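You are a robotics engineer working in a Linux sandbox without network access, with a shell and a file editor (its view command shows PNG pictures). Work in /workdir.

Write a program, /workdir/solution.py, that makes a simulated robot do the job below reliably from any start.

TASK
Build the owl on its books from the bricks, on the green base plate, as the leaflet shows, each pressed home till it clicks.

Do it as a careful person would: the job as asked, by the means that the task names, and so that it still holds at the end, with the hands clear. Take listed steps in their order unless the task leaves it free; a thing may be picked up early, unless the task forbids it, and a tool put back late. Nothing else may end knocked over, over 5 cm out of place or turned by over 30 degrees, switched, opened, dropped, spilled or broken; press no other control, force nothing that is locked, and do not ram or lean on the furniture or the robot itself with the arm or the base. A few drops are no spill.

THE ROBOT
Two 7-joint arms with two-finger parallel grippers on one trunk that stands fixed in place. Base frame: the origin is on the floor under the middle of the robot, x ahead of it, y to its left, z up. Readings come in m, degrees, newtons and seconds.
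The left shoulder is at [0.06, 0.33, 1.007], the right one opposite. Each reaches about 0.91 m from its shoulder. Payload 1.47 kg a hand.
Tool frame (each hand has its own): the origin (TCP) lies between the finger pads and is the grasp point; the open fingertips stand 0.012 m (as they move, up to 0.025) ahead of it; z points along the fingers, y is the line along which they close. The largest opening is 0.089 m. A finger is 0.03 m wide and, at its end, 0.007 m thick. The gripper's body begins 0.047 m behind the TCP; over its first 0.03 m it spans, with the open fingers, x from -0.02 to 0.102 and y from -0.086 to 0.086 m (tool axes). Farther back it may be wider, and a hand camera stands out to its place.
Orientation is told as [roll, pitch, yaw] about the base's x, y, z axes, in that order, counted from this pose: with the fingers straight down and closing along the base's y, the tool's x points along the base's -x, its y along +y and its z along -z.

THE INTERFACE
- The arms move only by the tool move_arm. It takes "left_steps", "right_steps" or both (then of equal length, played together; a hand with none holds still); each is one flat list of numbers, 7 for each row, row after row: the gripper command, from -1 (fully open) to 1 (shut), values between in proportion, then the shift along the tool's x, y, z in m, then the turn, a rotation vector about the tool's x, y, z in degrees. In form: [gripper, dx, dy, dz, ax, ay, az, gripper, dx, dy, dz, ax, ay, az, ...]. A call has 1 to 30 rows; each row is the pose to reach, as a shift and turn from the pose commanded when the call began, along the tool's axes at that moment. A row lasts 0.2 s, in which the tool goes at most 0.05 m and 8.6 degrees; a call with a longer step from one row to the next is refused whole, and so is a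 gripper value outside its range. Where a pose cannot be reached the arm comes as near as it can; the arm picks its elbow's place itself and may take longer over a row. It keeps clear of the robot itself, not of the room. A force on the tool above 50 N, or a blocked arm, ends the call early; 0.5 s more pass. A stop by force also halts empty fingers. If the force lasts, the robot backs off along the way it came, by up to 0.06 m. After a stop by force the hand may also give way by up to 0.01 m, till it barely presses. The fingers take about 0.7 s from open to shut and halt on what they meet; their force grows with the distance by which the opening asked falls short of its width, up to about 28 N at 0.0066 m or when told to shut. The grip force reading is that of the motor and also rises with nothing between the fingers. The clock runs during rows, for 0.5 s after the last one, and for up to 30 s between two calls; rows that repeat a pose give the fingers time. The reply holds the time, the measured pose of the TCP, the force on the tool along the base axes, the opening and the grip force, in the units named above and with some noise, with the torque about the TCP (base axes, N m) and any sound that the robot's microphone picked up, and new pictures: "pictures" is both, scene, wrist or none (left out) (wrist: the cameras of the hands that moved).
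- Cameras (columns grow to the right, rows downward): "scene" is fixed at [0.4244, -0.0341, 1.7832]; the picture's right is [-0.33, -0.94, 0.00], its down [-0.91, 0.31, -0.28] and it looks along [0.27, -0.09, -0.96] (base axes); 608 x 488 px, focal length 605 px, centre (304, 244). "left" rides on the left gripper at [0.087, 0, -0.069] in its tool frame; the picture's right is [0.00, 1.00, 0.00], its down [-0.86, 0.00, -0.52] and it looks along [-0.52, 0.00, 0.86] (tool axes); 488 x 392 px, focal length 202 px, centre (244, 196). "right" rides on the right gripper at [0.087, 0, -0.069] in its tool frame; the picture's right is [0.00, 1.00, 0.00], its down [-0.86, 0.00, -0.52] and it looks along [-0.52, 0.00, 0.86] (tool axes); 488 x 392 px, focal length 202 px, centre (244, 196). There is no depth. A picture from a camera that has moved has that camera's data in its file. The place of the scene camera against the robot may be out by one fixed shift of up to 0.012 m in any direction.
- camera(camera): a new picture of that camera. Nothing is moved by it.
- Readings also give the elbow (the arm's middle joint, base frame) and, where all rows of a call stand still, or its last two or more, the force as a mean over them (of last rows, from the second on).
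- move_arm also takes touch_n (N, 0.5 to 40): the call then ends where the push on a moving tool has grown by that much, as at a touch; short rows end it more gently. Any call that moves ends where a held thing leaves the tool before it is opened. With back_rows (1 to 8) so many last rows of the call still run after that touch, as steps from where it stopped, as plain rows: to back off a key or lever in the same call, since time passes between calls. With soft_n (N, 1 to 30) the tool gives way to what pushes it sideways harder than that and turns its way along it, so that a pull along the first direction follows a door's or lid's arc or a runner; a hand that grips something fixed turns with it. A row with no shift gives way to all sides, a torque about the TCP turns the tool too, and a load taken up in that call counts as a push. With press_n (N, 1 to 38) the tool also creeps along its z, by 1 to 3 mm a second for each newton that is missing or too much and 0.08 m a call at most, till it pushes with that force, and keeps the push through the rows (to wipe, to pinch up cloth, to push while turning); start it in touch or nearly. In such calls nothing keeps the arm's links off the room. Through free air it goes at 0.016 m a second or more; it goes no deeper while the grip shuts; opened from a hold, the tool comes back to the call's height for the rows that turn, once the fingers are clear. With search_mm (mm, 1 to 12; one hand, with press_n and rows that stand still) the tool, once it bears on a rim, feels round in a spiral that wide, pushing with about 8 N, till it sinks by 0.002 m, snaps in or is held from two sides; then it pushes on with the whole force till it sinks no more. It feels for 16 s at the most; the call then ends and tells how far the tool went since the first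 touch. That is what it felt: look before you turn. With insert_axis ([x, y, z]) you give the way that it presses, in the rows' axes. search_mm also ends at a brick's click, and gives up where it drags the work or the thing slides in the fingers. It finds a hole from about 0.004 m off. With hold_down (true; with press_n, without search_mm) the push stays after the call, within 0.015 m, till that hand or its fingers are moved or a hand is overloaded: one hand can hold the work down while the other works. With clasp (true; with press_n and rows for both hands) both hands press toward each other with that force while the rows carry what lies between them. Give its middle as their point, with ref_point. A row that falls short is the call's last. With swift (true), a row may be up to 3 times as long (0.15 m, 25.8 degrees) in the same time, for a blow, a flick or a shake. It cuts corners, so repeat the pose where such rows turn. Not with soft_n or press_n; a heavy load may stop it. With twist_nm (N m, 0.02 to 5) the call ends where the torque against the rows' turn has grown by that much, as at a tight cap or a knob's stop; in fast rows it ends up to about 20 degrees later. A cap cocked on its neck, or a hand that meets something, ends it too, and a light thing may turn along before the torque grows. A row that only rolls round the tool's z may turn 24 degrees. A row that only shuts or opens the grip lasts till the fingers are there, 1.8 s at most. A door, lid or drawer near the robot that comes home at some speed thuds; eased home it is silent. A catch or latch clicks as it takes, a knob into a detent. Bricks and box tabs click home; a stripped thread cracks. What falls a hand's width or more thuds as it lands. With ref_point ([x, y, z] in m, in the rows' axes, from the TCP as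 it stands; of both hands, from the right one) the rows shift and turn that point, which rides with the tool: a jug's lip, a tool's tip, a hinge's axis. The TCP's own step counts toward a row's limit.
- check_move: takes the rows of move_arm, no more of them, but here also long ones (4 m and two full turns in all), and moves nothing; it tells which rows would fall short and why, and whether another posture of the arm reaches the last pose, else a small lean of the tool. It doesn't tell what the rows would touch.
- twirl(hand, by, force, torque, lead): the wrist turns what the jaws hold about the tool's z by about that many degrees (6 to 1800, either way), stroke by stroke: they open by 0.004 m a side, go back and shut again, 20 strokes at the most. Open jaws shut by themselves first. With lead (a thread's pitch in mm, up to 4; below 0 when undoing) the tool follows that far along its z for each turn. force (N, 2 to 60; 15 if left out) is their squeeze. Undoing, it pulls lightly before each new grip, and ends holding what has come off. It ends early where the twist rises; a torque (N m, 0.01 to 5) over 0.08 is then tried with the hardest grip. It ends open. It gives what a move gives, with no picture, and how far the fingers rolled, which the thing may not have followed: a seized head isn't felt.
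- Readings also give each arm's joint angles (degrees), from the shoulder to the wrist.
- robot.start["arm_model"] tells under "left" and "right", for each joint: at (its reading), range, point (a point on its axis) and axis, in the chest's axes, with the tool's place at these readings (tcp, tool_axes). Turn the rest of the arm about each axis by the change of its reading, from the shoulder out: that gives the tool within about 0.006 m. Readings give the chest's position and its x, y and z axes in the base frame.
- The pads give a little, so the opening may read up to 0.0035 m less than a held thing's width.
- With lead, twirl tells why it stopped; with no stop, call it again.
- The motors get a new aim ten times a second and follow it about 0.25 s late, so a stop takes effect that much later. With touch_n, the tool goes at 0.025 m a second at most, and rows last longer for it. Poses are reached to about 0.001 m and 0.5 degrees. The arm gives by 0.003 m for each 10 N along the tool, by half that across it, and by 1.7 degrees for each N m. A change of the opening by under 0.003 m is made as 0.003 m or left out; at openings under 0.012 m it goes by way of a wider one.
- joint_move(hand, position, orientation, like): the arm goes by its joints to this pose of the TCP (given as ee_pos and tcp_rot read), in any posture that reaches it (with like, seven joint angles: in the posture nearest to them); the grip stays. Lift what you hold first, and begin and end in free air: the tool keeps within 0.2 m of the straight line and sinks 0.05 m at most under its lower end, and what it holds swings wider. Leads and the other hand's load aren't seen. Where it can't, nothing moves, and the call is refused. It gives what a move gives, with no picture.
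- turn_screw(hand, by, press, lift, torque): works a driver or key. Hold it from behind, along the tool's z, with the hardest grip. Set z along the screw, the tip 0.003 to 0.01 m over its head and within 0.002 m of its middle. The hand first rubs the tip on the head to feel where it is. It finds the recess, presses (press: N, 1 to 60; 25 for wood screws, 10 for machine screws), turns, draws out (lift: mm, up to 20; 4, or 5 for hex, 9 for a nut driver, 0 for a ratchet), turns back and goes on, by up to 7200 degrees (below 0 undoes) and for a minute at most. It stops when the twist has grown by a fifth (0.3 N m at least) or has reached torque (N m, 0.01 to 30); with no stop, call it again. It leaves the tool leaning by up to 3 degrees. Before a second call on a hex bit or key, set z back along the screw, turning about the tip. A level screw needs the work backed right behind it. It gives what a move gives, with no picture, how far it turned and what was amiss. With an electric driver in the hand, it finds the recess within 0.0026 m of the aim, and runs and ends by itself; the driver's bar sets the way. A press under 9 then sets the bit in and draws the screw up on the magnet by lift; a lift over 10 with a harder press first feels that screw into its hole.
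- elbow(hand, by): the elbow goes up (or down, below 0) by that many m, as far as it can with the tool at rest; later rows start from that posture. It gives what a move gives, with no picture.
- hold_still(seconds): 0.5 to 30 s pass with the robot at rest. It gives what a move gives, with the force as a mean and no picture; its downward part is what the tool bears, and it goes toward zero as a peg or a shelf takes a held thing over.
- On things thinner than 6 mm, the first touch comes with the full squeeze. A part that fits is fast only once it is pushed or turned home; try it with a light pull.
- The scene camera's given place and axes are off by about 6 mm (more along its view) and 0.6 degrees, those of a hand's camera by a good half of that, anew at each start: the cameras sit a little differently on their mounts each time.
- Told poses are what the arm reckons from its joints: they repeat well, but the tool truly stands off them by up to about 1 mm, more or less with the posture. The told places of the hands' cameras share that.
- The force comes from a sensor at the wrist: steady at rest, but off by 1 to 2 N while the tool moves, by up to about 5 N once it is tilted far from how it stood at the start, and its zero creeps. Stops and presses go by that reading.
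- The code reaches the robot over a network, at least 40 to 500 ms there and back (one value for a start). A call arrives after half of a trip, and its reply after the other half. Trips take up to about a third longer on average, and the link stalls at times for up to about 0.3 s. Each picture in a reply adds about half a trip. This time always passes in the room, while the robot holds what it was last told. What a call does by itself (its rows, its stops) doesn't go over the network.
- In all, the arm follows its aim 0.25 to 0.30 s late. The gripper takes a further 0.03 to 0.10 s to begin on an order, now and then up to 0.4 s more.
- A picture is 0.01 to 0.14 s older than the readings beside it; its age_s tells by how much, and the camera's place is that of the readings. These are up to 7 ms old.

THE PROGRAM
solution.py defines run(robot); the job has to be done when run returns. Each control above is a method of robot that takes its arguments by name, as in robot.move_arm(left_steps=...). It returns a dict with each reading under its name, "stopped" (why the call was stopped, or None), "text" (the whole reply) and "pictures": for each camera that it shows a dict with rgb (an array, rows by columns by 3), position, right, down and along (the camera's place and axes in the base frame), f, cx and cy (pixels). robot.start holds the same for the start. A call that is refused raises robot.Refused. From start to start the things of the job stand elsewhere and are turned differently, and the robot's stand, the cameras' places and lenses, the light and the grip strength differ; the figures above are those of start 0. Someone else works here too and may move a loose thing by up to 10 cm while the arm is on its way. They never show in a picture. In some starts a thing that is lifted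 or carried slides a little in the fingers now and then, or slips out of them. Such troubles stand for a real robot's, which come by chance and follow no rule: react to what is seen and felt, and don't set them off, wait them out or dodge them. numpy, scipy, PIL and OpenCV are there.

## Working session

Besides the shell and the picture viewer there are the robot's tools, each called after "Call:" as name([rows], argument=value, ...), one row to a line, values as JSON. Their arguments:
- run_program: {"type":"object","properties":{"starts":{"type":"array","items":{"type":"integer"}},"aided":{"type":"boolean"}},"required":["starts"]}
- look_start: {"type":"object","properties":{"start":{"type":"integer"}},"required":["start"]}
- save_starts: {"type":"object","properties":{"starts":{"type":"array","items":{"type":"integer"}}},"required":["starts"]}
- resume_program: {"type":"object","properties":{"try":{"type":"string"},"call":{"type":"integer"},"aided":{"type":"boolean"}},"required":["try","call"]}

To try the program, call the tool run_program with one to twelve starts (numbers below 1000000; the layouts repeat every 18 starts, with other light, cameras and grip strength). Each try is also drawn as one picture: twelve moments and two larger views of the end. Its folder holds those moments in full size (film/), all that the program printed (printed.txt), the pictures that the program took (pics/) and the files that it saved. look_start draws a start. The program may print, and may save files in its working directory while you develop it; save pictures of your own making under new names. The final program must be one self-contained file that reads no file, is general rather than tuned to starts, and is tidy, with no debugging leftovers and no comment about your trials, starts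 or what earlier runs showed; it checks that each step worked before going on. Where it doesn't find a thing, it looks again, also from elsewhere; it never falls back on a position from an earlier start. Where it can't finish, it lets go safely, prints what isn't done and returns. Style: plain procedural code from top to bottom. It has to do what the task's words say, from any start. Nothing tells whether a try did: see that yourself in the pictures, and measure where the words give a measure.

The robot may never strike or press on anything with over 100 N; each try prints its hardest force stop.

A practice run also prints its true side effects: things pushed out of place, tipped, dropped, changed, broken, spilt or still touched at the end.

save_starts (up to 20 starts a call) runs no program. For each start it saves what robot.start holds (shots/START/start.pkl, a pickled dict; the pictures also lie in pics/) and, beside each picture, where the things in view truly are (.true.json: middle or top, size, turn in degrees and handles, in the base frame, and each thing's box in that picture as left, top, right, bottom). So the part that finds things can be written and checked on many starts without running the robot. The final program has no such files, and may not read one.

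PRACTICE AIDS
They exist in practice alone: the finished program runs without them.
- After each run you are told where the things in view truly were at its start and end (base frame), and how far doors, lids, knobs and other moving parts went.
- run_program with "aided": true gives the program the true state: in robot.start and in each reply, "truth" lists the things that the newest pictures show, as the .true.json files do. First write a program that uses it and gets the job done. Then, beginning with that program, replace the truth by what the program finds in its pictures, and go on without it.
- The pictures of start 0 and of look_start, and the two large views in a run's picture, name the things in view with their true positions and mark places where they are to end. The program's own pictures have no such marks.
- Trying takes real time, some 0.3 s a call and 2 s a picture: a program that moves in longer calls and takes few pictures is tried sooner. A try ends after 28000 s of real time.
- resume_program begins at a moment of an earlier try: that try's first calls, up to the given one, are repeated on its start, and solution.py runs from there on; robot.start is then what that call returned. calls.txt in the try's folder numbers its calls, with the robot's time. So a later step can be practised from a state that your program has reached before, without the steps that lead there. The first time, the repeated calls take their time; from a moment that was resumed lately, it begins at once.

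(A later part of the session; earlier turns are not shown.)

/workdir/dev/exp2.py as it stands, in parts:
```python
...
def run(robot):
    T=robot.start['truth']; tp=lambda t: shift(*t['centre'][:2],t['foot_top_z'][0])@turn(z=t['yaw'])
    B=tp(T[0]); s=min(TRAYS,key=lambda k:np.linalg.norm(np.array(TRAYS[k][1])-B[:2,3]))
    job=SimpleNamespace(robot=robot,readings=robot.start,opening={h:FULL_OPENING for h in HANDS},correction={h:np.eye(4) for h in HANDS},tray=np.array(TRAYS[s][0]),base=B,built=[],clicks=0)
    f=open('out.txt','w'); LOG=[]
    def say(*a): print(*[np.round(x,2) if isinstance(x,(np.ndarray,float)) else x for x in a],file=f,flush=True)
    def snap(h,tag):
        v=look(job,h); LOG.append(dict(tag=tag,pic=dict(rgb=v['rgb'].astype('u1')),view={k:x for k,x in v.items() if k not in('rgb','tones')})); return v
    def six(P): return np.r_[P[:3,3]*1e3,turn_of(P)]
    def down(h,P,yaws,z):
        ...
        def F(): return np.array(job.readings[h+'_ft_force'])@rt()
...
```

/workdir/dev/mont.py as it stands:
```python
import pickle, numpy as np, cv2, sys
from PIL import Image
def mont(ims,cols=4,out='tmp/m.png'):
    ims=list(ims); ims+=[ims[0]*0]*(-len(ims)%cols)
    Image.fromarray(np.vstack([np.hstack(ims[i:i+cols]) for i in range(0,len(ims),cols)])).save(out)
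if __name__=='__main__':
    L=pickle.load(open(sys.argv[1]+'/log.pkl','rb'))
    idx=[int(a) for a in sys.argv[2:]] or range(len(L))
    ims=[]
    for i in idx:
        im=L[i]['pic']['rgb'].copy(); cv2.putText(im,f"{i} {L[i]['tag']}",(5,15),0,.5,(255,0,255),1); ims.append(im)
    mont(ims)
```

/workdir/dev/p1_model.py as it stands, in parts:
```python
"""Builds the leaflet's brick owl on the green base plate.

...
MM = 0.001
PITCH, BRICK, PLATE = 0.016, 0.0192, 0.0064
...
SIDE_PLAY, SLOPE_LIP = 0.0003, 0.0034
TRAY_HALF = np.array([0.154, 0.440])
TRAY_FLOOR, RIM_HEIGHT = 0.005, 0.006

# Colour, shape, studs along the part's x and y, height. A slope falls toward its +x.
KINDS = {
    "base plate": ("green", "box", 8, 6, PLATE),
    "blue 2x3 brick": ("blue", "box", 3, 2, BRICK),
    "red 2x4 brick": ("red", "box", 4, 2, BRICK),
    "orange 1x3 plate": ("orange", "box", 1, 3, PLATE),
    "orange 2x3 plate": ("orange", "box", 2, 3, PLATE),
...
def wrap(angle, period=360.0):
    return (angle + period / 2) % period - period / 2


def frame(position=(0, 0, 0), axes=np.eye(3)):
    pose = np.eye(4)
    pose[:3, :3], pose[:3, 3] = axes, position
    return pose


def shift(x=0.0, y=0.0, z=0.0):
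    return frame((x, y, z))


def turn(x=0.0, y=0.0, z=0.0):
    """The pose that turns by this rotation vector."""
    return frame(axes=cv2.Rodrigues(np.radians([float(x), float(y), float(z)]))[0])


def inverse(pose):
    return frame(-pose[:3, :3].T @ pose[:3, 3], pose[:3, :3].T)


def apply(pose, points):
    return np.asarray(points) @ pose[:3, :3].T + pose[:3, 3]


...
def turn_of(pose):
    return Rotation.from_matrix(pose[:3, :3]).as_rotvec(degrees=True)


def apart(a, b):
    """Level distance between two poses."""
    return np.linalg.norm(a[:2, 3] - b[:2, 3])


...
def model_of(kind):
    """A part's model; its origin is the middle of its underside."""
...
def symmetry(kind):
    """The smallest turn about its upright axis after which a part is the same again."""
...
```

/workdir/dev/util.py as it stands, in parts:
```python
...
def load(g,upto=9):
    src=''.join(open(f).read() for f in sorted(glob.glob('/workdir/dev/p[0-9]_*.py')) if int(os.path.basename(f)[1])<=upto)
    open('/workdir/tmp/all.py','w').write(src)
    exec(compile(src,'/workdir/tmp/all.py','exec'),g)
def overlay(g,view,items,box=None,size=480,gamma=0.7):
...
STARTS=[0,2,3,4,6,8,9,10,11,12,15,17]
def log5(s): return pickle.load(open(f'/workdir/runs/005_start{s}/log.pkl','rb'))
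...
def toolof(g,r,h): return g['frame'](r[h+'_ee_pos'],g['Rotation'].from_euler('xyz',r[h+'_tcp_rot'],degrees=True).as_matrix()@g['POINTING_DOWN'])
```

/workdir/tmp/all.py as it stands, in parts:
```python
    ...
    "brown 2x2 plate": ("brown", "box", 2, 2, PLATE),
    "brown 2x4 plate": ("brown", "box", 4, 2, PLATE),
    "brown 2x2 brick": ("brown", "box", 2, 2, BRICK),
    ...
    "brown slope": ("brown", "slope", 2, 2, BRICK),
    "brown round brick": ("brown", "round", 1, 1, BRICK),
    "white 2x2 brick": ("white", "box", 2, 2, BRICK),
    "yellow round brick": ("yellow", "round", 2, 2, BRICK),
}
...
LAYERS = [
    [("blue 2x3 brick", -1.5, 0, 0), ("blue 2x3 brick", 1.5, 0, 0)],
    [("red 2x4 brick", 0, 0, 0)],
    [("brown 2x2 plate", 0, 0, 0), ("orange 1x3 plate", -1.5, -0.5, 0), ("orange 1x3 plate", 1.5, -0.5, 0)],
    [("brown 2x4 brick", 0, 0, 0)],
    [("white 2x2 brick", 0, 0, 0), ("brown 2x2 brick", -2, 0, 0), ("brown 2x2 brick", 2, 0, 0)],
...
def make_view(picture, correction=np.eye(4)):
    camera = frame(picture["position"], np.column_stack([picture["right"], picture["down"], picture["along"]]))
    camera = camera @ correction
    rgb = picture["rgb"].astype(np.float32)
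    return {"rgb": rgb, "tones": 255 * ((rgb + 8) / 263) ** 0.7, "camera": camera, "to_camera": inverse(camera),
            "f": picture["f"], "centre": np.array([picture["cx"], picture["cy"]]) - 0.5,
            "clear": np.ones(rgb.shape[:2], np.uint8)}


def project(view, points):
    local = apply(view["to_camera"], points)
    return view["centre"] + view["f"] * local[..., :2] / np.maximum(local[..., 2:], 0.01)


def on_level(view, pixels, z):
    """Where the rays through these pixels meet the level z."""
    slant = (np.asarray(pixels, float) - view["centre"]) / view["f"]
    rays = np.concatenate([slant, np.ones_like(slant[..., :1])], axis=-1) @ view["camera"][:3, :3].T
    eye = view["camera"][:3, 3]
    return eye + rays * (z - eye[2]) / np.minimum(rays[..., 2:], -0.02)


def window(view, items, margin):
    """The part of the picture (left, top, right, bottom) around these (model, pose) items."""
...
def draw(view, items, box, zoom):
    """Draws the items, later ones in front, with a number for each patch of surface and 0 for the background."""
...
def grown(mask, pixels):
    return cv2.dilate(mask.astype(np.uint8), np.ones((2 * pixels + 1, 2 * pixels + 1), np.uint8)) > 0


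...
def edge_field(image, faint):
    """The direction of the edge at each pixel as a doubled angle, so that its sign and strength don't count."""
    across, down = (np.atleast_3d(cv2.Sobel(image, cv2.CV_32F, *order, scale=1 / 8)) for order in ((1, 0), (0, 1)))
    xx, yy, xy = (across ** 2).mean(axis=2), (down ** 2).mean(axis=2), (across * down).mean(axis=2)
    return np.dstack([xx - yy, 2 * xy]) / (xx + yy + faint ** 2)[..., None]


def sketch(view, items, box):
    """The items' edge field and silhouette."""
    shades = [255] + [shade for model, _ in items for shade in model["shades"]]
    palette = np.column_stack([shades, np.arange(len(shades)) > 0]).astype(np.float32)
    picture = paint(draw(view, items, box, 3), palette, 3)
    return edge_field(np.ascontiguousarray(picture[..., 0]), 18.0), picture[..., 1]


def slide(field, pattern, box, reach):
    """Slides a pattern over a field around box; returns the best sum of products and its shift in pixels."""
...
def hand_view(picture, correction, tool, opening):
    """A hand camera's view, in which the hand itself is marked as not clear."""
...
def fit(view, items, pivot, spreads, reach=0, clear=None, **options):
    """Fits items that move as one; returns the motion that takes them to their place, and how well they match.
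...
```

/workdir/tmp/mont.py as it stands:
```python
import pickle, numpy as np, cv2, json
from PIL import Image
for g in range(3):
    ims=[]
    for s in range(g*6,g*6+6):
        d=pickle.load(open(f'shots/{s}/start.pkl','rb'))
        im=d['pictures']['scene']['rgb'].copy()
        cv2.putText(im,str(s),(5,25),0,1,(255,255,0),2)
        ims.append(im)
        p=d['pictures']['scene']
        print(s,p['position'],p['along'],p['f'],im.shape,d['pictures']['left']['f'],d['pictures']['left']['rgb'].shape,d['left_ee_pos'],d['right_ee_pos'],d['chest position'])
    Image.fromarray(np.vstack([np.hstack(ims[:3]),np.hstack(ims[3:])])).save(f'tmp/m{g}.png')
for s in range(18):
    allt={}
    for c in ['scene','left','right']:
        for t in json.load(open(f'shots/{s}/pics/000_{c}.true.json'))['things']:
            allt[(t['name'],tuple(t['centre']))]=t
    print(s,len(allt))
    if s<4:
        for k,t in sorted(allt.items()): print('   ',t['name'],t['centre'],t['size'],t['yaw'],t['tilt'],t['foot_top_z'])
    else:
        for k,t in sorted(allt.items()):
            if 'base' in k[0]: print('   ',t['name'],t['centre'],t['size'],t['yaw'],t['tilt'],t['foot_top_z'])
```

```bash
cd /workdir && cat > dev/p5_find.py <<'E'


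# ---------------------------------------------------------------- finding the base plate, the tray and the parts

def colour_maps(view):
    """For each colour, how much each pixel looks like it, from -1 to 1; white can only be ruled out."""
    lightness = view["rgb"].min(axis=2) * view["clear"]
    white = np.median(view["rgb"][lightness >= np.percentile(lightness, 85)], axis=0)
    hue, saturation, value = cv2.split(cv2.cvtColor(view["rgb"] / np.maximum(white, 1), cv2.COLOR_RGB2HSV))
    vivid = np.clip((saturation - 0.2) / 0.15, -1, 1)
    maps = {"white": -np.maximum(vivid, 0)}
    for colour, (middle, width, weakest, strongest) in COLOURS.items():
        chroma = saturation * value
        tests = [vivid, (width - np.abs(wrap(hue - middle))) / 4, (chroma - weakest) / 0.1, (strongest - chroma) / 0.1]
        maps[colour] = np.maximum(np.min(tests, axis=0), -1)
    return {colour: likeness * view["clear"] for colour, likeness in maps.items()}


def green_patches(view, z):
    """Where the base plate may lie, the likeliest place first."""
    green = cv2.morphologyEx(np.uint8(colour_maps(view)["green"] > 0), cv2.MORPH_CLOSE, np.ones((3, 3), np.uint8))
    patches = []
    for contour in cv2.findContours(green, cv2.RETR_EXTERNAL, cv2.CHAIN_APPROX_NONE)[0]:
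        outline = np.float32(on_level(view, contour[:, 0], z + PLATE)[:, :2])
        middle, (length, width), angle = cv2.minAreaRect(outline)
        if min(length, width) > 0.03 and 0.2 < middle[0] < 1.0 and abs(middle[1]) < 0.7:
            misfit = abs(max(length, width) - 8 * PITCH) + abs(min(length, width) - 6 * PITCH)
            misfit += 0.1 * (middle[0] - cv2.contourArea(outline) / (length * width))
            patches.append((misfit, shift(*middle, z) @ turn(z=angle + 90 * (width > length))))
    return [pose for _, pose in sorted(patches, key=lambda patch: patch[0])]


def find_tray(views, guess, reach, angles, cell):
    """The pose near guess at which most edges in the views lie along the tray's rim, and the share that do."""
    counts = np.rint((TRAY_HALF + reach + 0.004) / cell).astype(int)
    grid = np.dstack([*np.mgrid[-counts[0]:counts[0] + 1, -counts[1]:counts[1] + 1] * cell,
                      np.full(2 * counts + 1, RIM_HEIGHT / 2)])
    border = int(round(reach / cell))
    outside = np.abs(grid[border:-border, border:-border, :2]) - TRAY_HALF
    pattern = np.float32(np.where(outside[..., 1] > outside[..., 0], 1, -1) * np.exp(-(outside.max(axis=2) / 0.004) ** 2))
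    scores = []
    for angle in angles:
        edges, seen = 0, 0.5
        for view in views:
            pixels = np.float32(project(view, apply(guess @ turn(z=angle), grid)))
            clear = ~grown(cv2.remap(view["clear"], pixels, None, cv2.INTER_NEAREST) == 0, 2)
            edges += edge_field(cv2.remap(view["tones"], pixels, None, cv2.INTER_LINEAR), 1500 * cell)[..., 0] * clear
            seen += clear
        _, score, _, (column, row) = cv2.minMaxLoc(cv2.matchTemplate(np.float32(edges / seen), pattern, cv2.TM_CCORR))
        scores.append((score / np.abs(pattern).sum(), angle, (row - border) * cell, (column - border) * cell))
    score, angle, x, y = max(scores)
    return guess @ turn(z=angle) @ shift(x, y), score


def floor_under(job, point):
    on_tray = np.all(np.abs(apply(inverse(job.tray), point)[:2]) < TRAY_HALF)
    return job.tray[2, 3] - (0 if on_tray else TRAY_FLOOR)


def middle_of(kind, pose):
    return apply(pose, [0, 0, KINDS[kind][4] / 2])


def laid_down(job, kind, turned, point):
    """The pose of a part that is turned like this and rests with its middle over the point."""
    x, y, _ = point - middle_of(kind, turned)
    return shift(x, y, floor_under(job, point) - apply(turned, model_of(kind)["outline"])[:, 2].min()) @ turned


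@lru_cache(maxsize=None)
def attitudes(kind, fallen):
    """The ways in which a part may be turned as it stands, or as it lies after a fall."""
    _, shape, nx, ny, height = KINDS[kind]
    rests = [(turn(), symmetry(kind))]
    if fallen and shape == "slope":
        rests = [(rest, 360) for rest in (turn(x=90), turn(x=-90), turn(y=-90), turn(y=135))]
    elif fallen:
        rests = [(turn(x=180), symmetry(kind))] + [(turn(x=90), 360), (turn(y=90), 360)][:(height > PLATE) * (1 + (nx != ny))]
    return [turn(z=yaw) @ rest for rest, period in rests for yaw in range(0, period, 15)]


def agreement(view, clues, kind, pose, reach):
    """Slides a part over the picture; returns how much edges and colour speak for it (in square mm), and where."""
    items = [(model_of(kind), pose)]
    box = window(view, items, 2)
    edges, body = sketch(view, items, box)
    pattern = np.dstack([edges, -0.3 * (edges ** 2).sum(axis=2), 0.6 * body])
    score, pixels = slide(clues[KINDS[kind][0]], pattern, box, reach)
    middle = middle_of(kind, pose)
    pixel = apply(view["to_camera"], middle)[2] / view["f"] / MM
    return score * pixel ** 2, on_level(view, project(view, middle) + pixels, middle[2]), score / max(body.sum(), 1)


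def fitted(job, view, clues, kind, pose, reach):
    """The part of this kind that suits the picture best near this pose."""
    pose = laid_down(job, kind, frame(axes=pose[:3, :3]), agreement(view, clues, kind, pose, reach)[1])
    motion, match = fit(view, [(model_of(kind), pose)], frame(middle_of(kind, pose)), [4, 4, 0, 0, 0, 15], zoom=3)
    score, _, share = agreement(view, clues, kind, motion @ pose, 0)
    return {"kind": kind, "pose": motion @ pose, "score": score, "share": share, "match": match,
            "range": np.linalg.norm(pose[:3, 3] - view["camera"][:3, 3])}


def identify(job, view, clues, pixel, colours, reach):
    """The part of one of these colours that best explains the picture around a pixel."""
    point = on_level(view, pixel, job.tray[2, 3] + 0.008)
    best = None
    for fallen in (False, True):
        guesses = []
        for kind in (kind for kind in KINDS if KINDS[kind][0] in colours):
            poses = [laid_down(job, kind, turned, point) for turned in attitudes(kind, fallen)]
            scored = [(agreement(view, clues, kind, pose, reach)[0], kind, pose) for pose in poses]
            guesses += sorted(scored, key=lambda guess: -guess[0])[:3 if fallen or symmetry(kind) == 360 else 1]
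        guesses.sort(key=lambda guess: -guess[0])
        parts = [fitted(job, view, clues, kind, pose, reach) for _, kind, pose in guesses[:4]]
        part = max(parts, key=merit)
        if best is None or merit(part) > 1.1 * merit(best):
            best = part
        if best["share"] > GOOD_SHARE[KINDS[best["kind"]][0] == "white"] and best["match"] > 0.4:
            break
    return best


def merit(part):
    return max(part["score"], 0) * (0.3 + part["match"])


def believable(part):
    return part["share"] > 0.5 * GOOD_SHARE[KINDS[part["kind"]][0] == "white"]


def owl_items(job, view, above=-1.0):
    """The base plate and the parts on it that reach higher than above, in the order for drawing."""
    parts = [(kind, job.base @ seat) for kind, seat in [("base plate", np.eye(4))] + job.built
             if seat[2, 3] + KINDS[kind][4] > above]
    parts.sort(key=lambda part: (round((inverse(job.base) @ part[1])[2, 3], 4), -apart(part[1], view["camera"])))
    return [(model_of(kind), pose) for kind, pose in parts]


def silhouette(view, items):
    return draw(view, items, (0, 0, *view["clear"].shape[::-1]), 1) > 0


def in_sight(view, part):
    """The share of a part's corners that the view shows."""
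    pixels = np.rint(project(view, apply(part["pose"], model_of(part["kind"])["points"]))).astype(int) + 1
    clear = np.pad(view["clear"], 1)
    return clear[pixels[:, 1].clip(0, clear.shape[0] - 1), pixels[:, 0].clip(0, clear.shape[1] - 1)].mean()


def scan(job, view, around, radius):
    """Brings the list of loose parts up to date with what a view shows within radius of a point."""
    view = dict(view, clear=view["clear"] * ~grown(silhouette(view, owl_items(job, view)), 2))
    maps = colour_maps(view)
    field = edge_field(view["tones"], 3) * view["clear"][..., None]
    clues = {colour: np.dstack([field, view["clear"], likeness]).astype(np.float32) for colour, likeness in maps.items()}
    ground = on_level(view, np.dstack(np.indices(view["clear"].shape)[::-1]), job.tray[2, 3] + RIM_HEIGHT / 2)
    size = apply(view["to_camera"], ground)[..., 2] / view["f"]
    outside = np.abs(apply(inverse(job.tray), ground)[..., :2]) - TRAY_HALF
    todo = np.all(outside < (0.022, 0.11), axis=2) & (np.linalg.norm(ground[..., :2] - around[:2], axis=2) < radius)
    todo &= view["clear"] > 0
    found = []

    def accept(part):
        body = silhouette(view, [(model_of(part["kind"]), part["pose"])])
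        todo[grown(body, 3)] = False
        for clue in clues.values():
            clue[body] = 0
        found.append(part)

    def is_near(part):
        return np.linalg.norm(part["pose"][:2, 3] - around[:2]) < radius

    for known in [part for part in job.loose if is_near(part) and in_sight(view, part) > 0.7]:
        part = fitted(job, view, clues, known["kind"], known["pose"], 5)
        if believable(part) and part["match"] > 0.3 and part["range"] > 0.75 * known["range"]:
            accept(known if part["range"] > 1.3 * known["range"] and apart(part["pose"], known["pose"]) < 0.003 else part)
    vivid = cv2.morphologyEx(np.uint8(np.max([maps[colour] for colour in COLOURS if colour != "green"], axis=0) > 0.3),
                             cv2.MORPH_OPEN, np.ones((3, 3), np.uint8)) > 0
    for white in (False, True):
        if white:
            plain = todo & ~grown(vivid, 3) & (np.abs(outside.max(axis=2)) > 0.007)
            spots = cv2.morphologyEx(cv2.blur(view["tones"].mean(axis=2), (2, 2)), cv2.MORPH_BLACKHAT, np.ones((9, 9)))
            vivid = cv2.morphologyEx(np.uint8(plain & (spots > 14)), cv2.MORPH_CLOSE, np.ones((15, 15), np.uint8)) > 0
        for _ in range(30):
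            depth = cv2.distanceTransform(np.pad(np.uint8(vivid & todo), 1), cv2.DIST_L2, 3)[1:-1, 1:-1]
            row, column = np.unravel_index(np.argmax(cv2.blur(depth, (5, 5)) * size * (depth > 0)), depth.shape)
            if depth[row, column] * size[row, column] < 0.0045:
                break
            labels = cv2.connectedComponents(np.uint8(depth > 0))[1]
            blob = (labels == labels[row, column]) & (np.linalg.norm(ground - ground[row, column], axis=2) < 0.035)
            colours = ["white"] if white else [c for c in COLOURS if c != "green" and (maps[c][blob] > 0).mean() > 0.19]
            part = identify(job, view, clues, np.argwhere(blob).mean(axis=0)[::-1], colours, int(0.018 / size[row, column]))
            if believable(part):
                accept(part)
            if todo[row, column]:
                todo[blob] = False
    found = [part for part in found if in_sight(view, part) > 0.7]
    kept = [part for part in job.loose if not (is_near(part) and in_sight(view, part) == 1)]
    job.loose = found + [part for part in kept if all(apart(part["pose"], other["pose"]) > 0.02 for other in found)]
    return found
E
python - <<'E'
s=open('/workdir/dev/p1_model.py').read()
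s=s.replace("TRAY_HALF = np.array([0.154, 0.440])\nTRAY_FLOOR, RIM_HEIGHT = 0.005, 0.006\n","""TRAY_HALF = np.array([0.153, 0.440])
TRAY_FLOOR, RIM_HEIGHT = 0.005, 0.007

# Hue, half its range, and the weakest and strongest chroma, with the tray as white.
COLOURS = {"red": (0, 15, 0.12, 2), "orange": (23, 11, 0.4, 2), "yellow": (46, 13, 0.25, 2),
           "brown": (28, 17, 0.0, 0.53), "green": (120, 60, 0.1, 2), "blue": (230, 35, 0.13, 2)}
GOOD_SHARE = (0.6, 0.2)
""")
open('/workdir/dev/p1_model.py','w').write(s)
E
cat > tmp/a.py <<'E'
import sys; sys.path.insert(0,'dev')
from util import *
load(globals()); g=globals()
TT=pickle.load(open('tmp/tray.pkl','rb')); F=pickle.load(open('tmp/fcal.pkl','rb')); out={}
for s in range(18):
    if s in STARTS: L=log5(s); pic=L[0]['pic']; B=L[0]['truth'][0]['centre']
    else:
        import json
        pic=pickle.load(open(f'shots/{s}/start.pkl','rb'))['pictures']['scene']; j=json.load(open(glob.glob(f'shots/{s}/**/*scene*.true.json',recursive=True)[0])); j=j if isinstance(j,list) else j['things']; B=j[0].get('centre') or j[0]['middle']
    v=make_view(pic); t=time.time(); P=green_patches(v,.75)
    T,sc=find_tray([v],frame(P[0][:3,3]),.13,np.arange(-40,41,1),.003)
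    r=[s,len(P),(P[0][:2,3]-B[:2])*1e3,round(sc,2),round(time.time()-t,1)]
    if s in STARTS:
        W=[hand_view(l['pic'],F[s,l['hand']],toolof(g,l['read'],l['hand']),.0888) for l in L if l['tag']=='survey']; W=[W[i] for i in(1,2,5,6)]
        T[2,3]=TT[s][2,3]; t=time.time(); T2,sc=find_tray(W,T,.025,np.arange(-2,2.1,.2),.0015); out[s]=T2
        for a in(T,TT[s]): d=inverse(T2)@a; r+=[np.r_[d[:2,3]*1e3,turn_of(d)[2]].round(1)]
        r+=[round(sc,2),round(time.time()-t,1)]
    else: r+=[T[:2,3],turn_of(T)[2]]; out[s]=T
    print(*r)
pickle.dump(out,open('tmp/tray2.pkl','wb'))
E
python tmp/a.py
```

```text
0 2 [-2.12 -9.34] 0.47 0.7 [ -1.5 -13.5   0.8] [-2.  -2.2  0.3] 0.54 1.3
1 2 [-29.51  60.63] 0.41 0.7 [0.44 0.08] -2.0
2 1 [31.09 15.09] 0.45 0.7 [25.5 16.5  0.8] [-5.6 -0.5  0.3] 0.45 1.1
3 2 [  3.3  -11.17] 0.41 0.6 [ -1.5 -13.5   0.6] [-0.2 -0.5 -0.4] 0.57 1.2
4 2 [-6.86  7.18] 0.41 0.7 [-6.   9.  -0.2] [-0.4 -0.6  0.3] 0.57 1.2
5 2 [-5.31 -6.64] 0.38 0.7 [0.55 0.05] -12.999999999999998
6 2 [ 7.62 -0.04] 0.43 0.7 [7.5 3.  0. ] [-0.8  0.2 -0.5] 0.56 1.2
7 2 [ 7.25 16.48] 0.4 0.7 [ 0.72 -0.09] -12.000000000000002
8 2 [  6.08 -22.5 ] 0.41 0.7 [  7.5 -21.    0.2] [-0.8  1.1 -0.1] 0.58 1.2
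9 2 [-1.46 -4.94] 0.39 0.7 [-4.5 -7.5 -1. ] [-11.2   0.4  -0. ] 0.5 1.2
10 2 [4.72 3.74] 0.45 0.7 [4.5 3.  0. ] [-1.4 -1.6  0. ] 0.5 1.2
11 2 [-20.83 -16.81] 0.37 0.7 [-22.5 -16.5  -0.4] [ 1.2 -1.4 -0.1] 0.49 1.2
12 2 [-21.16   6.99] 0.43 0.7 [-24.    6.   -0.2] [-0.5 -2.2 -0.2] 0.46 1.2
13 2 [-3.6   4.14] 0.36 0.7 [ 0.57 -0.  ] 6.000000000000001
14 2 [0.83 9.65] 0.3 0.7 [0.54 0.03] -9.0
15 2 [ -5.17 -13.98] 0.39 0.7 [ -7.5 -19.5   0.4] [-0.4 14.3 -0.1] 0.53 1.2
16 2 [-5.43 -9.87] 0.46 0.8 [ 0.71 -0.07] -4.0
17 2 [-0.88  5.79] 0.43 0.7 [-3.   7.5 -0.8] [-28.1  -1.   -4. ] 0.48 1.2
```

```bash
cd /workdir && cat >> dev/util.py <<'E'
NAMES={'blue two-by-three brick':'blue 2x3 brick','red two-by-four brick':'red 2x4 brick','orange one-by-three building plate':'orange 1x3 plate','brown two-by-two building plate':'brown 2x2 plate','brown two-by-four brick':'brown 2x4 brick','brown two-by-two brick':'brown 2x2 brick','white two-by-two brick':'white 2x2 brick','brown two-by-two sloped brick':'brown slope','orange two-by-three building plate':'orange 2x3 plate','brown two-by-four building plate':'brown 2x4 plate'}
E
cat > tmp/s.py <<'E'
import sys,os; sys.path.insert(0,'dev'); os.environ['OMP_NUM_THREADS']=os.environ['OPENBLAS_NUM_THREADS']='1'
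from util import *
from collections import Counter
from multiprocessing import Pool
load(globals()); g=globals(); cv2.setNumThreads(1)
TT=pickle.load(open('tmp/tray2.pkl','rb')); F=pickle.load(open('tmp/fcal.pkl','rb'))
want=Counter(p[0] for l in LAYERS for p in l)
def one(s):
    L=log5(s); B=L[0]['truth'][0]; t0=time.time(); res=[]; txt=[]
    job=SimpleNamespace(tray=TT[s],base=shift(*B['centre'][:2],B['foot_top_z'][0])@turn(z=B['yaw']),built=[],loose=[])
    S=[l for l in L if l['tag']=='survey']; S=[S[i] for i in(1,2,5,6)]; H=[l for l in L if l['tag'] in NAMES]
    for n,l in enumerate(S+H):
        v=hand_view(l['pic'],F[s,l['hand']],toolof(g,l['read'],l['hand']),.0888)
        f=scan(job,v,v['camera'][:3,3],.3) if n<4 else scan(job,v,on_level(v,v['centre'],.75),.09)
        for p in f:
            t=min(l['truth'],key=lambda t:np.linalg.norm(t['centre'][:2]-middle_of(p['kind'],p['pose'])[:2])); d=np.linalg.norm(t['centre'][:2]-middle_of(p['kind'],p['pose'])[:2])
            ok=(NAMES.get(t['name'])==p['kind'] and d<.005) if d<.025 else p['kind'] in('yellow round brick','brown round brick','brown 2x4 plate')
            ok=ok and p['pose'][2,2]>.9
            res.append((s,n,ok,p,d,None if ok else overlay(g,v,[(model_of(p['kind']),p['pose'])],size=200)))
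        if n in(3,len(S+H)-1):
            c=Counter(p['kind'] for p in job.loose); txt.append(f"{time.time()-t0:.0f}s miss {dict(want-c)} extra {dict(c-want)}")
    return res,txt
R=[]
for s,(res,txt) in zip(STARTS,Pool(2).map(one,STARTS)): print(s,*txt); R+=res
for k in KINDS:
    x=np.array([[r[3]['share'],r[3]['match']] for r in R if r[2] and r[3]['kind']==k])
    if len(x): print(k,len(x),np.percentile(x,[0,5,50],axis=0).T.ravel())
bad=[r for r in R if not r[2]]; print(len(bad),'bad of',len(R))
for r in bad: cv2.putText(r[5],f"{r[0]}/{r[1]} {r[3]['kind']}",(2,12),0,.42,(255,0,255),1); cv2.putText(r[5],f"{r[3]['share']:.2f} {r[3]['match']:.2f} {r[4]*1e3:.0f}",(2,190),0,.45,(255,0,255),1)
if bad: mont([r[5] for r in bad[:32]],8)
E
time python tmp/s.py 2>&1 | tail -32 | cut -c1-250
```

```text
0 8s miss {} extra {} 21s miss {'brown 2x2 brick': 1, 'brown 2x4 plate': 1} extra {'brown 2x2 plate': 1, 'brown slope': 1}
2 8s miss {} extra {} 20s miss {'brown 2x4 plate': 1} extra {'brown 2x2 plate': 1}
3 9s miss {'white 2x2 brick': 1, 'brown 2x2 brick': 1} extra {'brown 2x2 plate': 1} 18s miss {'brown 2x4 plate': 1} extra {'brown 2x2 plate': 2}
4 8s miss {'orange 1x3 plate': 1, 'brown 2x2 brick': 1} extra {'brown 2x2 plate': 1} 18s miss {'brown 2x4 brick': 1} extra {'brown 2x2 brick': 1}
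6 9s miss {'orange 1x3 plate': 1, 'brown 2x2 brick': 1} extra {'brown 2x2 plate': 1} 18s miss {'red 2x4 brick': 1, 'brown 2x4 brick': 1, 'brown 2x4 plate': 1} extra {'brown 2x2 plate': 2}
8 8s miss {'brown slope': 1} extra {'brown 2x2 plate': 1} 20s miss {} extra {}
9 9s miss {} extra {} 17s miss {'brown 2x4 brick': 1} extra {'brown 2x2 brick': 1}
10 9s miss {'brown 2x2 brick': 1} extra {'brown 2x2 plate': 1} 20s miss {'brown 2x2 brick': 1, 'brown 2x4 plate': 1} extra {'brown 2x2 plate': 3}
11 7s miss {'brown 2x4 brick': 1} extra {'brown 2x2 brick': 2} 20s miss {} extra {'brown 2x2 plate': 1}
12 9s miss {} extra {} 17s miss {} extra {}
15 7s miss {} extra {} 19s miss {'brown 2x4 brick': 1, 'brown 2x4 plate': 1} extra {'brown 2x2 plate': 1, 'brown 2x2 brick': 1, 'brown slope': 2}
17 8s miss {} extra {} 16s miss {} extra {}
blue 2x3 brick 70 [0.49 0.59 0.76 0.11 0.27 0.49]
red 2x4 brick 26 [0.7  0.71 0.79 0.07 0.11 0.42]
orange 1x3 plate 70 [0.65 0.7  0.82 0.33 0.36 0.51]
orange 2x3 plate 31 [0.55 0.68 0.79 0.08 0.39 0.51]
brown 2x2 plate 42 [0.33 0.6  0.79 0.42 0.46 0.56]
brown 2x4 plate 61 [0.43 0.62 0.76 0.17 0.39 0.55]
brown 2x2 brick 47 [0.48 0.51 0.75 0.07 0.44 0.53]
brown 2x4 brick 34 [0.44 0.51 0.73 0.03 0.2  0.47]
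brown slope 62 [0.58 0.62 0.76 0.13 0.31 0.54]
brown round brick 52 [0.55 0.63 0.77 0.46 0.49 0.58]
white 2x2 brick 76 [0.11 0.12 0.17 0.29 0.33 0.42]
yellow round brick 57 [0.52 0.7  0.77 0.35 0.41 0.47]
41 bad of 669
real	1m53.616s
user	3m42.543s
sys	0m1.482s
```

View /workdir/tmp/m.png

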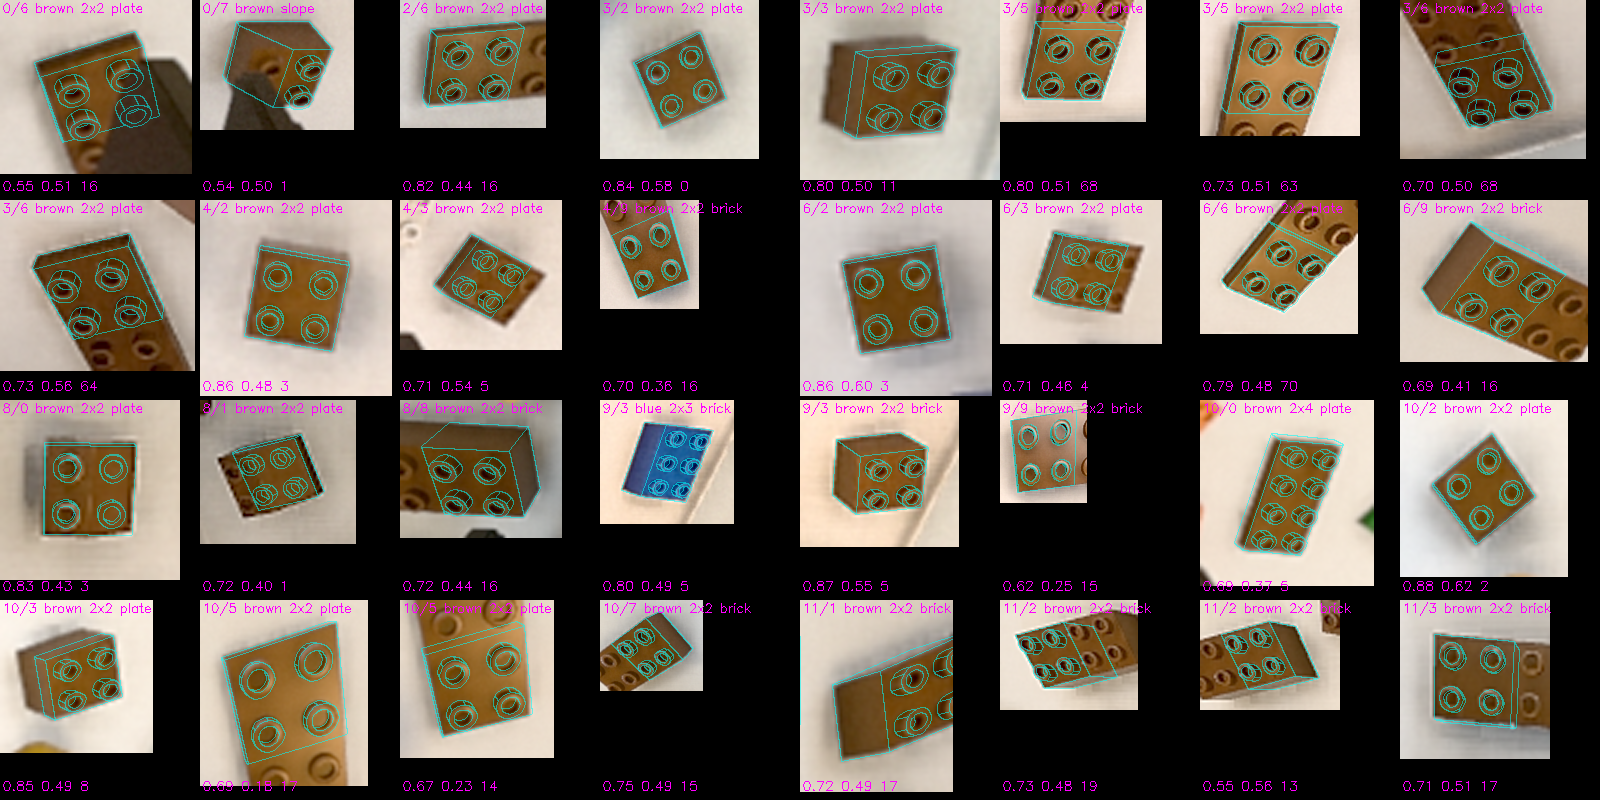

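```bash
cd /workdir && python - <<'E'
s=open('dev/p5_find.py').read()
a=s.index("def agreement("); b=s.index("def owl_items(")
s=s[:a]+'''def agreement(view, clues, kind, pose, reach):
    """Slides a part over the picture; returns how much edges and colour speak for it, per pixel too, and where."""
    items = [(model_of(kind), pose)]
    box = window(view, items, 4)
    edges, body = sketch(view, items, box)
    ring = grown(body > 0, 4) & ~grown(body > 0, 1) & (KINDS[kind][0] != "white")
    pattern = np.dstack([edges, -0.3 * (edges ** 2).sum(axis=2), 0.6 * (body - ring)])
    score, pixels = slide(clues[KINDS[kind][0]], pattern, box, reach)
    middle = middle_of(kind, pose)
    return score, score / max(np.sum(body + ring), 1), on_level(view, project(view, middle) + pixels, middle[2])


def best_pose(job, view, clues, kind, choices, point, reach):
    """The score and the pose of the best of these ways to turn a part near a point."""
    results = [agreement(view, clues, kind, laid_down(job, kind, turned, point), reach) for turned in choices]
    best = int(np.argmax([score for score, _, _ in results]))
    return results[best][0], laid_down(job, kind, choices[best], results[best][2])


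def fitted(job, view, clues, kind, pose):
    """The part of this kind that suits the picture best near this pose."""
    choices = [turn(z=yaw) @ frame(axes=pose[:3, :3]) for yaw in range(-9, 10, 3)]
    _, pose = best_pose(job, view, clues, kind, choices, middle_of(kind, pose), 6)
    motion, match = fit(view, [(model_of(kind), pose)], frame(middle_of(kind, pose)), [4, 4, 0, 0, 0, 15], zoom=3)
    score, share, _ = agreement(view, clues, kind, motion @ pose, 0)
    return {"kind": kind, "pose": motion @ pose, "share": share, "match": match, "merit": max(score, 1) * (0.4 + match)}


def identify(job, view, clues, pixel, colours, reach):
    """The parts of these colours that may explain the picture around a pixel, the best first."""
    point = on_level(view, pixel, job.tray[2, 3] + 0.008)
    kinds = [kind for kind in KINDS if KINDS[kind][0] in colours]
    parts = []
    for fallen in (False, True):
        guesses = [(*best_pose(job, view, clues, kind, choices, point, reach), kind)
                   for kind in kinds for choices in attitudes(kind, fallen)]
        guesses.sort(key=lambda guess: -guess[0])
        for score, pose, kind in guesses[:5]:
            if score >= min(0.7 * guesses[0][0], guesses[0][0]):
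                parts.append(fitted(job, view, clues, kind, pose))
                parts[-1]["merit"] *= 0.9 if fallen else 1
        parts.sort(key=lambda part: -part["merit"])
        if not job.fumbles:
            break
    return parts


def believable(part):
    return part["match"] > 0.2 and part["share"] > (0.06 if KINDS[part["kind"]][0] == "white" else 0.35)


'''+s[b:]
s=s.replace("return [turn(z=yaw) @ rest for rest, period in rests for yaw in range(0, period, 15)]","return [[turn(z=yaw) @ rest for yaw in range(0, period, 15)] for rest, period in rests]")
a=s.index("    todo = np.all(outside")
s=s[:a]+'''    todo = np.all(outside < (0.022, 0.11), axis=2) & (view["clear"] > 0)
    wanted = np.linalg.norm(ground[..., :2] - around[:2], axis=2) < radius + 0.01
    marks = np.max([maps[colour] for colour in COLOURS if colour != "green"], axis=0) > 0.3
    marks = cv2.morphologyEx(np.uint8(marks), cv2.MORPH_OPEN, np.ones((3, 3)))
    marks = cv2.morphologyEx(marks, cv2.MORPH_CLOSE, np.ones((3, 3))) > 0
    found = []
    for white in (False, True):
        if white:
            spots = cv2.morphologyEx(cv2.blur(view["tones"].mean(axis=2), (2, 2)), cv2.MORPH_BLACKHAT, np.ones((9, 9)))
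            marks = todo & ~grown(marks, 3) & (np.abs(outside.max(axis=2)) > 0.007) & (spots > 12)
            marks = cv2.morphologyEx(np.uint8(marks), cv2.MORPH_CLOSE, np.ones((15, 15))) > 0
        while True:
            depth = cv2.distanceTransform(np.pad(np.uint8(marks & todo), 1), cv2.DIST_L2, 3)[1:-1, 1:-1] * size
            seed = np.unravel_index(np.argmax(depth * wanted), depth.shape)
            if depth[seed] * wanted[seed] < 0.0045:
                break
            labels = cv2.connectedComponents(np.uint8(depth > 0))[1]
            blob = (labels == labels[seed]) & (np.linalg.norm(ground - ground[seed], axis=2) < 0.055)
            shares = {colour: (maps[colour][blob] > 0).mean() for colour in COLOURS if colour != "green"}
            colours = ["white"] if white else [c for c in shares if shares[c] >= 0.4 * max(shares.values())]
            parts = identify(job, view, clues, np.argwhere(blob).mean(axis=0)[::-1], colours, int(0.025 / size[seed]))
            if believable(parts[0]):
                found.append(voted(job, parts))
                body = silhouette(view, [(model_of(found[-1]["kind"]), found[-1]["pose"])])
                todo[grown(body, 3)] = False
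                for clue in clues.values():
                    clue[body] = 0
            if todo[seed]:
                todo[blob] = False
    found = [part for part in found if in_sight(view, part) == 1 or in_sight(view, part) > 0.7 and not known_as(job, part)]
    kept = [part for part in job.loose if apart(part["pose"], frame(around)) > radius or in_sight(view, part) < 1]
    job.loose = found + [part for part in kept if all(gap(part, other) > 0.02 for other in found)]
    return found
'''
s=s.replace('''def scan(job''','''def gap(part, other):
    return np.linalg.norm(middle_of(part["kind"], part["pose"]) - middle_of(other["kind"], other["pose"]))


def known_as(job, part):
    return next((known for known in job.loose if gap(part, known) < 0.02), None)


def voted(job, parts):
    """Chooses among the readings of one part, with a say for the earlier views of it."""
    earlier = (known_as(job, parts[0]) or {}).get("votes", {})
    votes = {part["kind"]: (part["merit"] / parts[0]["merit"]) ** 2 + 0.6 * earlier.get(part["kind"], 0)
             for part in parts[::-1]}
    return dict(max(parts, key=lambda part: votes[part["kind"]]), votes=votes)


def scan(job''')
open('dev/p5_find.py','w').write(s)
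E
sed -i 's/built=\[\],loose=\[\])/built=[],loose=[],fumbles=len(sys.argv)>1)/' tmp/s.py; time python tmp/s.py 2>&1 | tail -32 | cut -c1-250
```

```text
0 7s miss {} extra {} 14s miss {} extra {}
2 8s miss {} extra {} 15s miss {} extra {}
3 8s miss {} extra {} 15s miss {} extra {}
4 7s miss {'orange 1x3 plate': 1} extra {} 15s miss {} extra {}
6 8s miss {'orange 1x3 plate': 1, 'brown round brick': 1} extra {} 13s miss {'red 2x4 brick': 1} extra {}
8 7s miss {} extra {} 14s miss {} extra {}
9 8s miss {'brown 2x2 plate': 1} extra {} 14s miss {'red 2x4 brick': 1} extra {}
10 8s miss {} extra {} 15s miss {} extra {}
11 9s miss {} extra {} 16s miss {} extra {}
12 9s miss {} extra {} 16s miss {} extra {'brown 2x4 brick': 1}
15 7s miss {'blue 2x3 brick': 1, 'brown 2x2 brick': 1} extra {'brown slope': 1} 14s miss {'blue 2x3 brick': 1, 'brown 2x2 brick': 1} extra {'brown slope': 1}
17 8s miss {} extra {} 15s miss {} extra {'yellow round brick': 1}
blue 2x3 brick 67 [0.48 0.59 0.71 0.34 0.41 0.49]
red 2x4 brick 23 [0.65 0.68 0.73 0.3  0.35 0.43]
orange 1x3 plate 73 [0.6  0.65 0.72 0.31 0.37 0.51]
orange 2x3 plate 31 [0.57 0.67 0.73 0.38 0.4  0.52]
brown 2x2 plate 43 [0.49 0.6  0.71 0.42 0.43 0.54]
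brown 2x4 plate 62 [0.65 0.66 0.7  0.38 0.4  0.55]
brown 2x2 brick 43 [0.45 0.58 0.69 0.42 0.43 0.54]
brown 2x4 brick 40 [0.41 0.57 0.69 0.31 0.37 0.51]
brown slope 64 [0.51 0.59 0.69 0.25 0.33 0.52]
brown round brick 54 [0.55 0.6  0.66 0.47 0.49 0.57]
white 2x2 brick 78 [0.09 0.12 0.17 0.29 0.33 0.43]
yellow round brick 58 [0.54 0.65 0.7  0.36 0.41 0.47]
12 bad of 648
real	1m28.927s
user	2m53.369s
sys	0m2.259s
```

View /workdir/tmp/m.png

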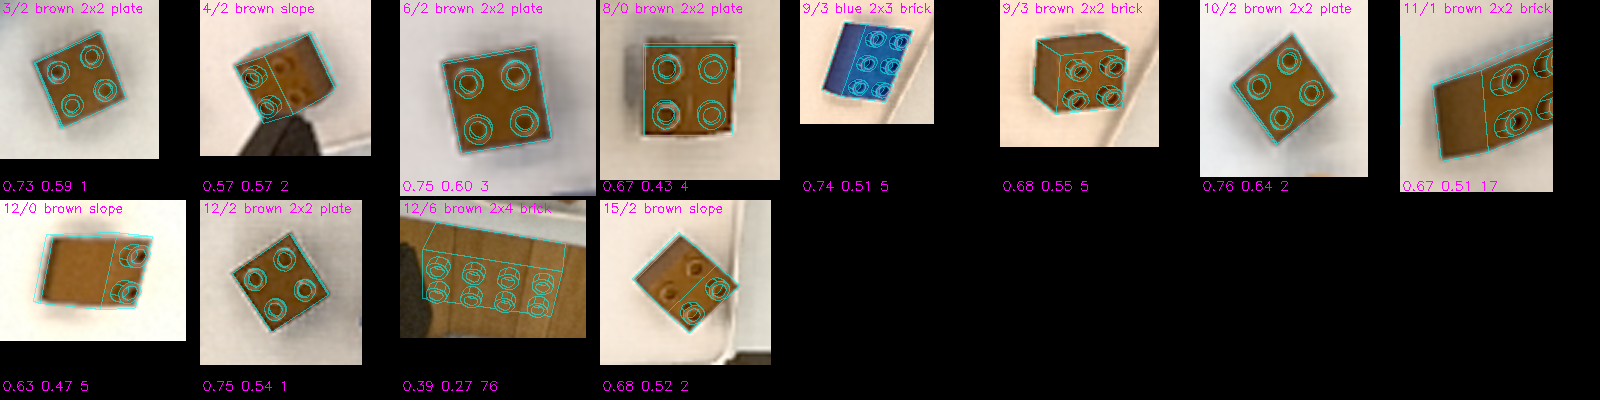

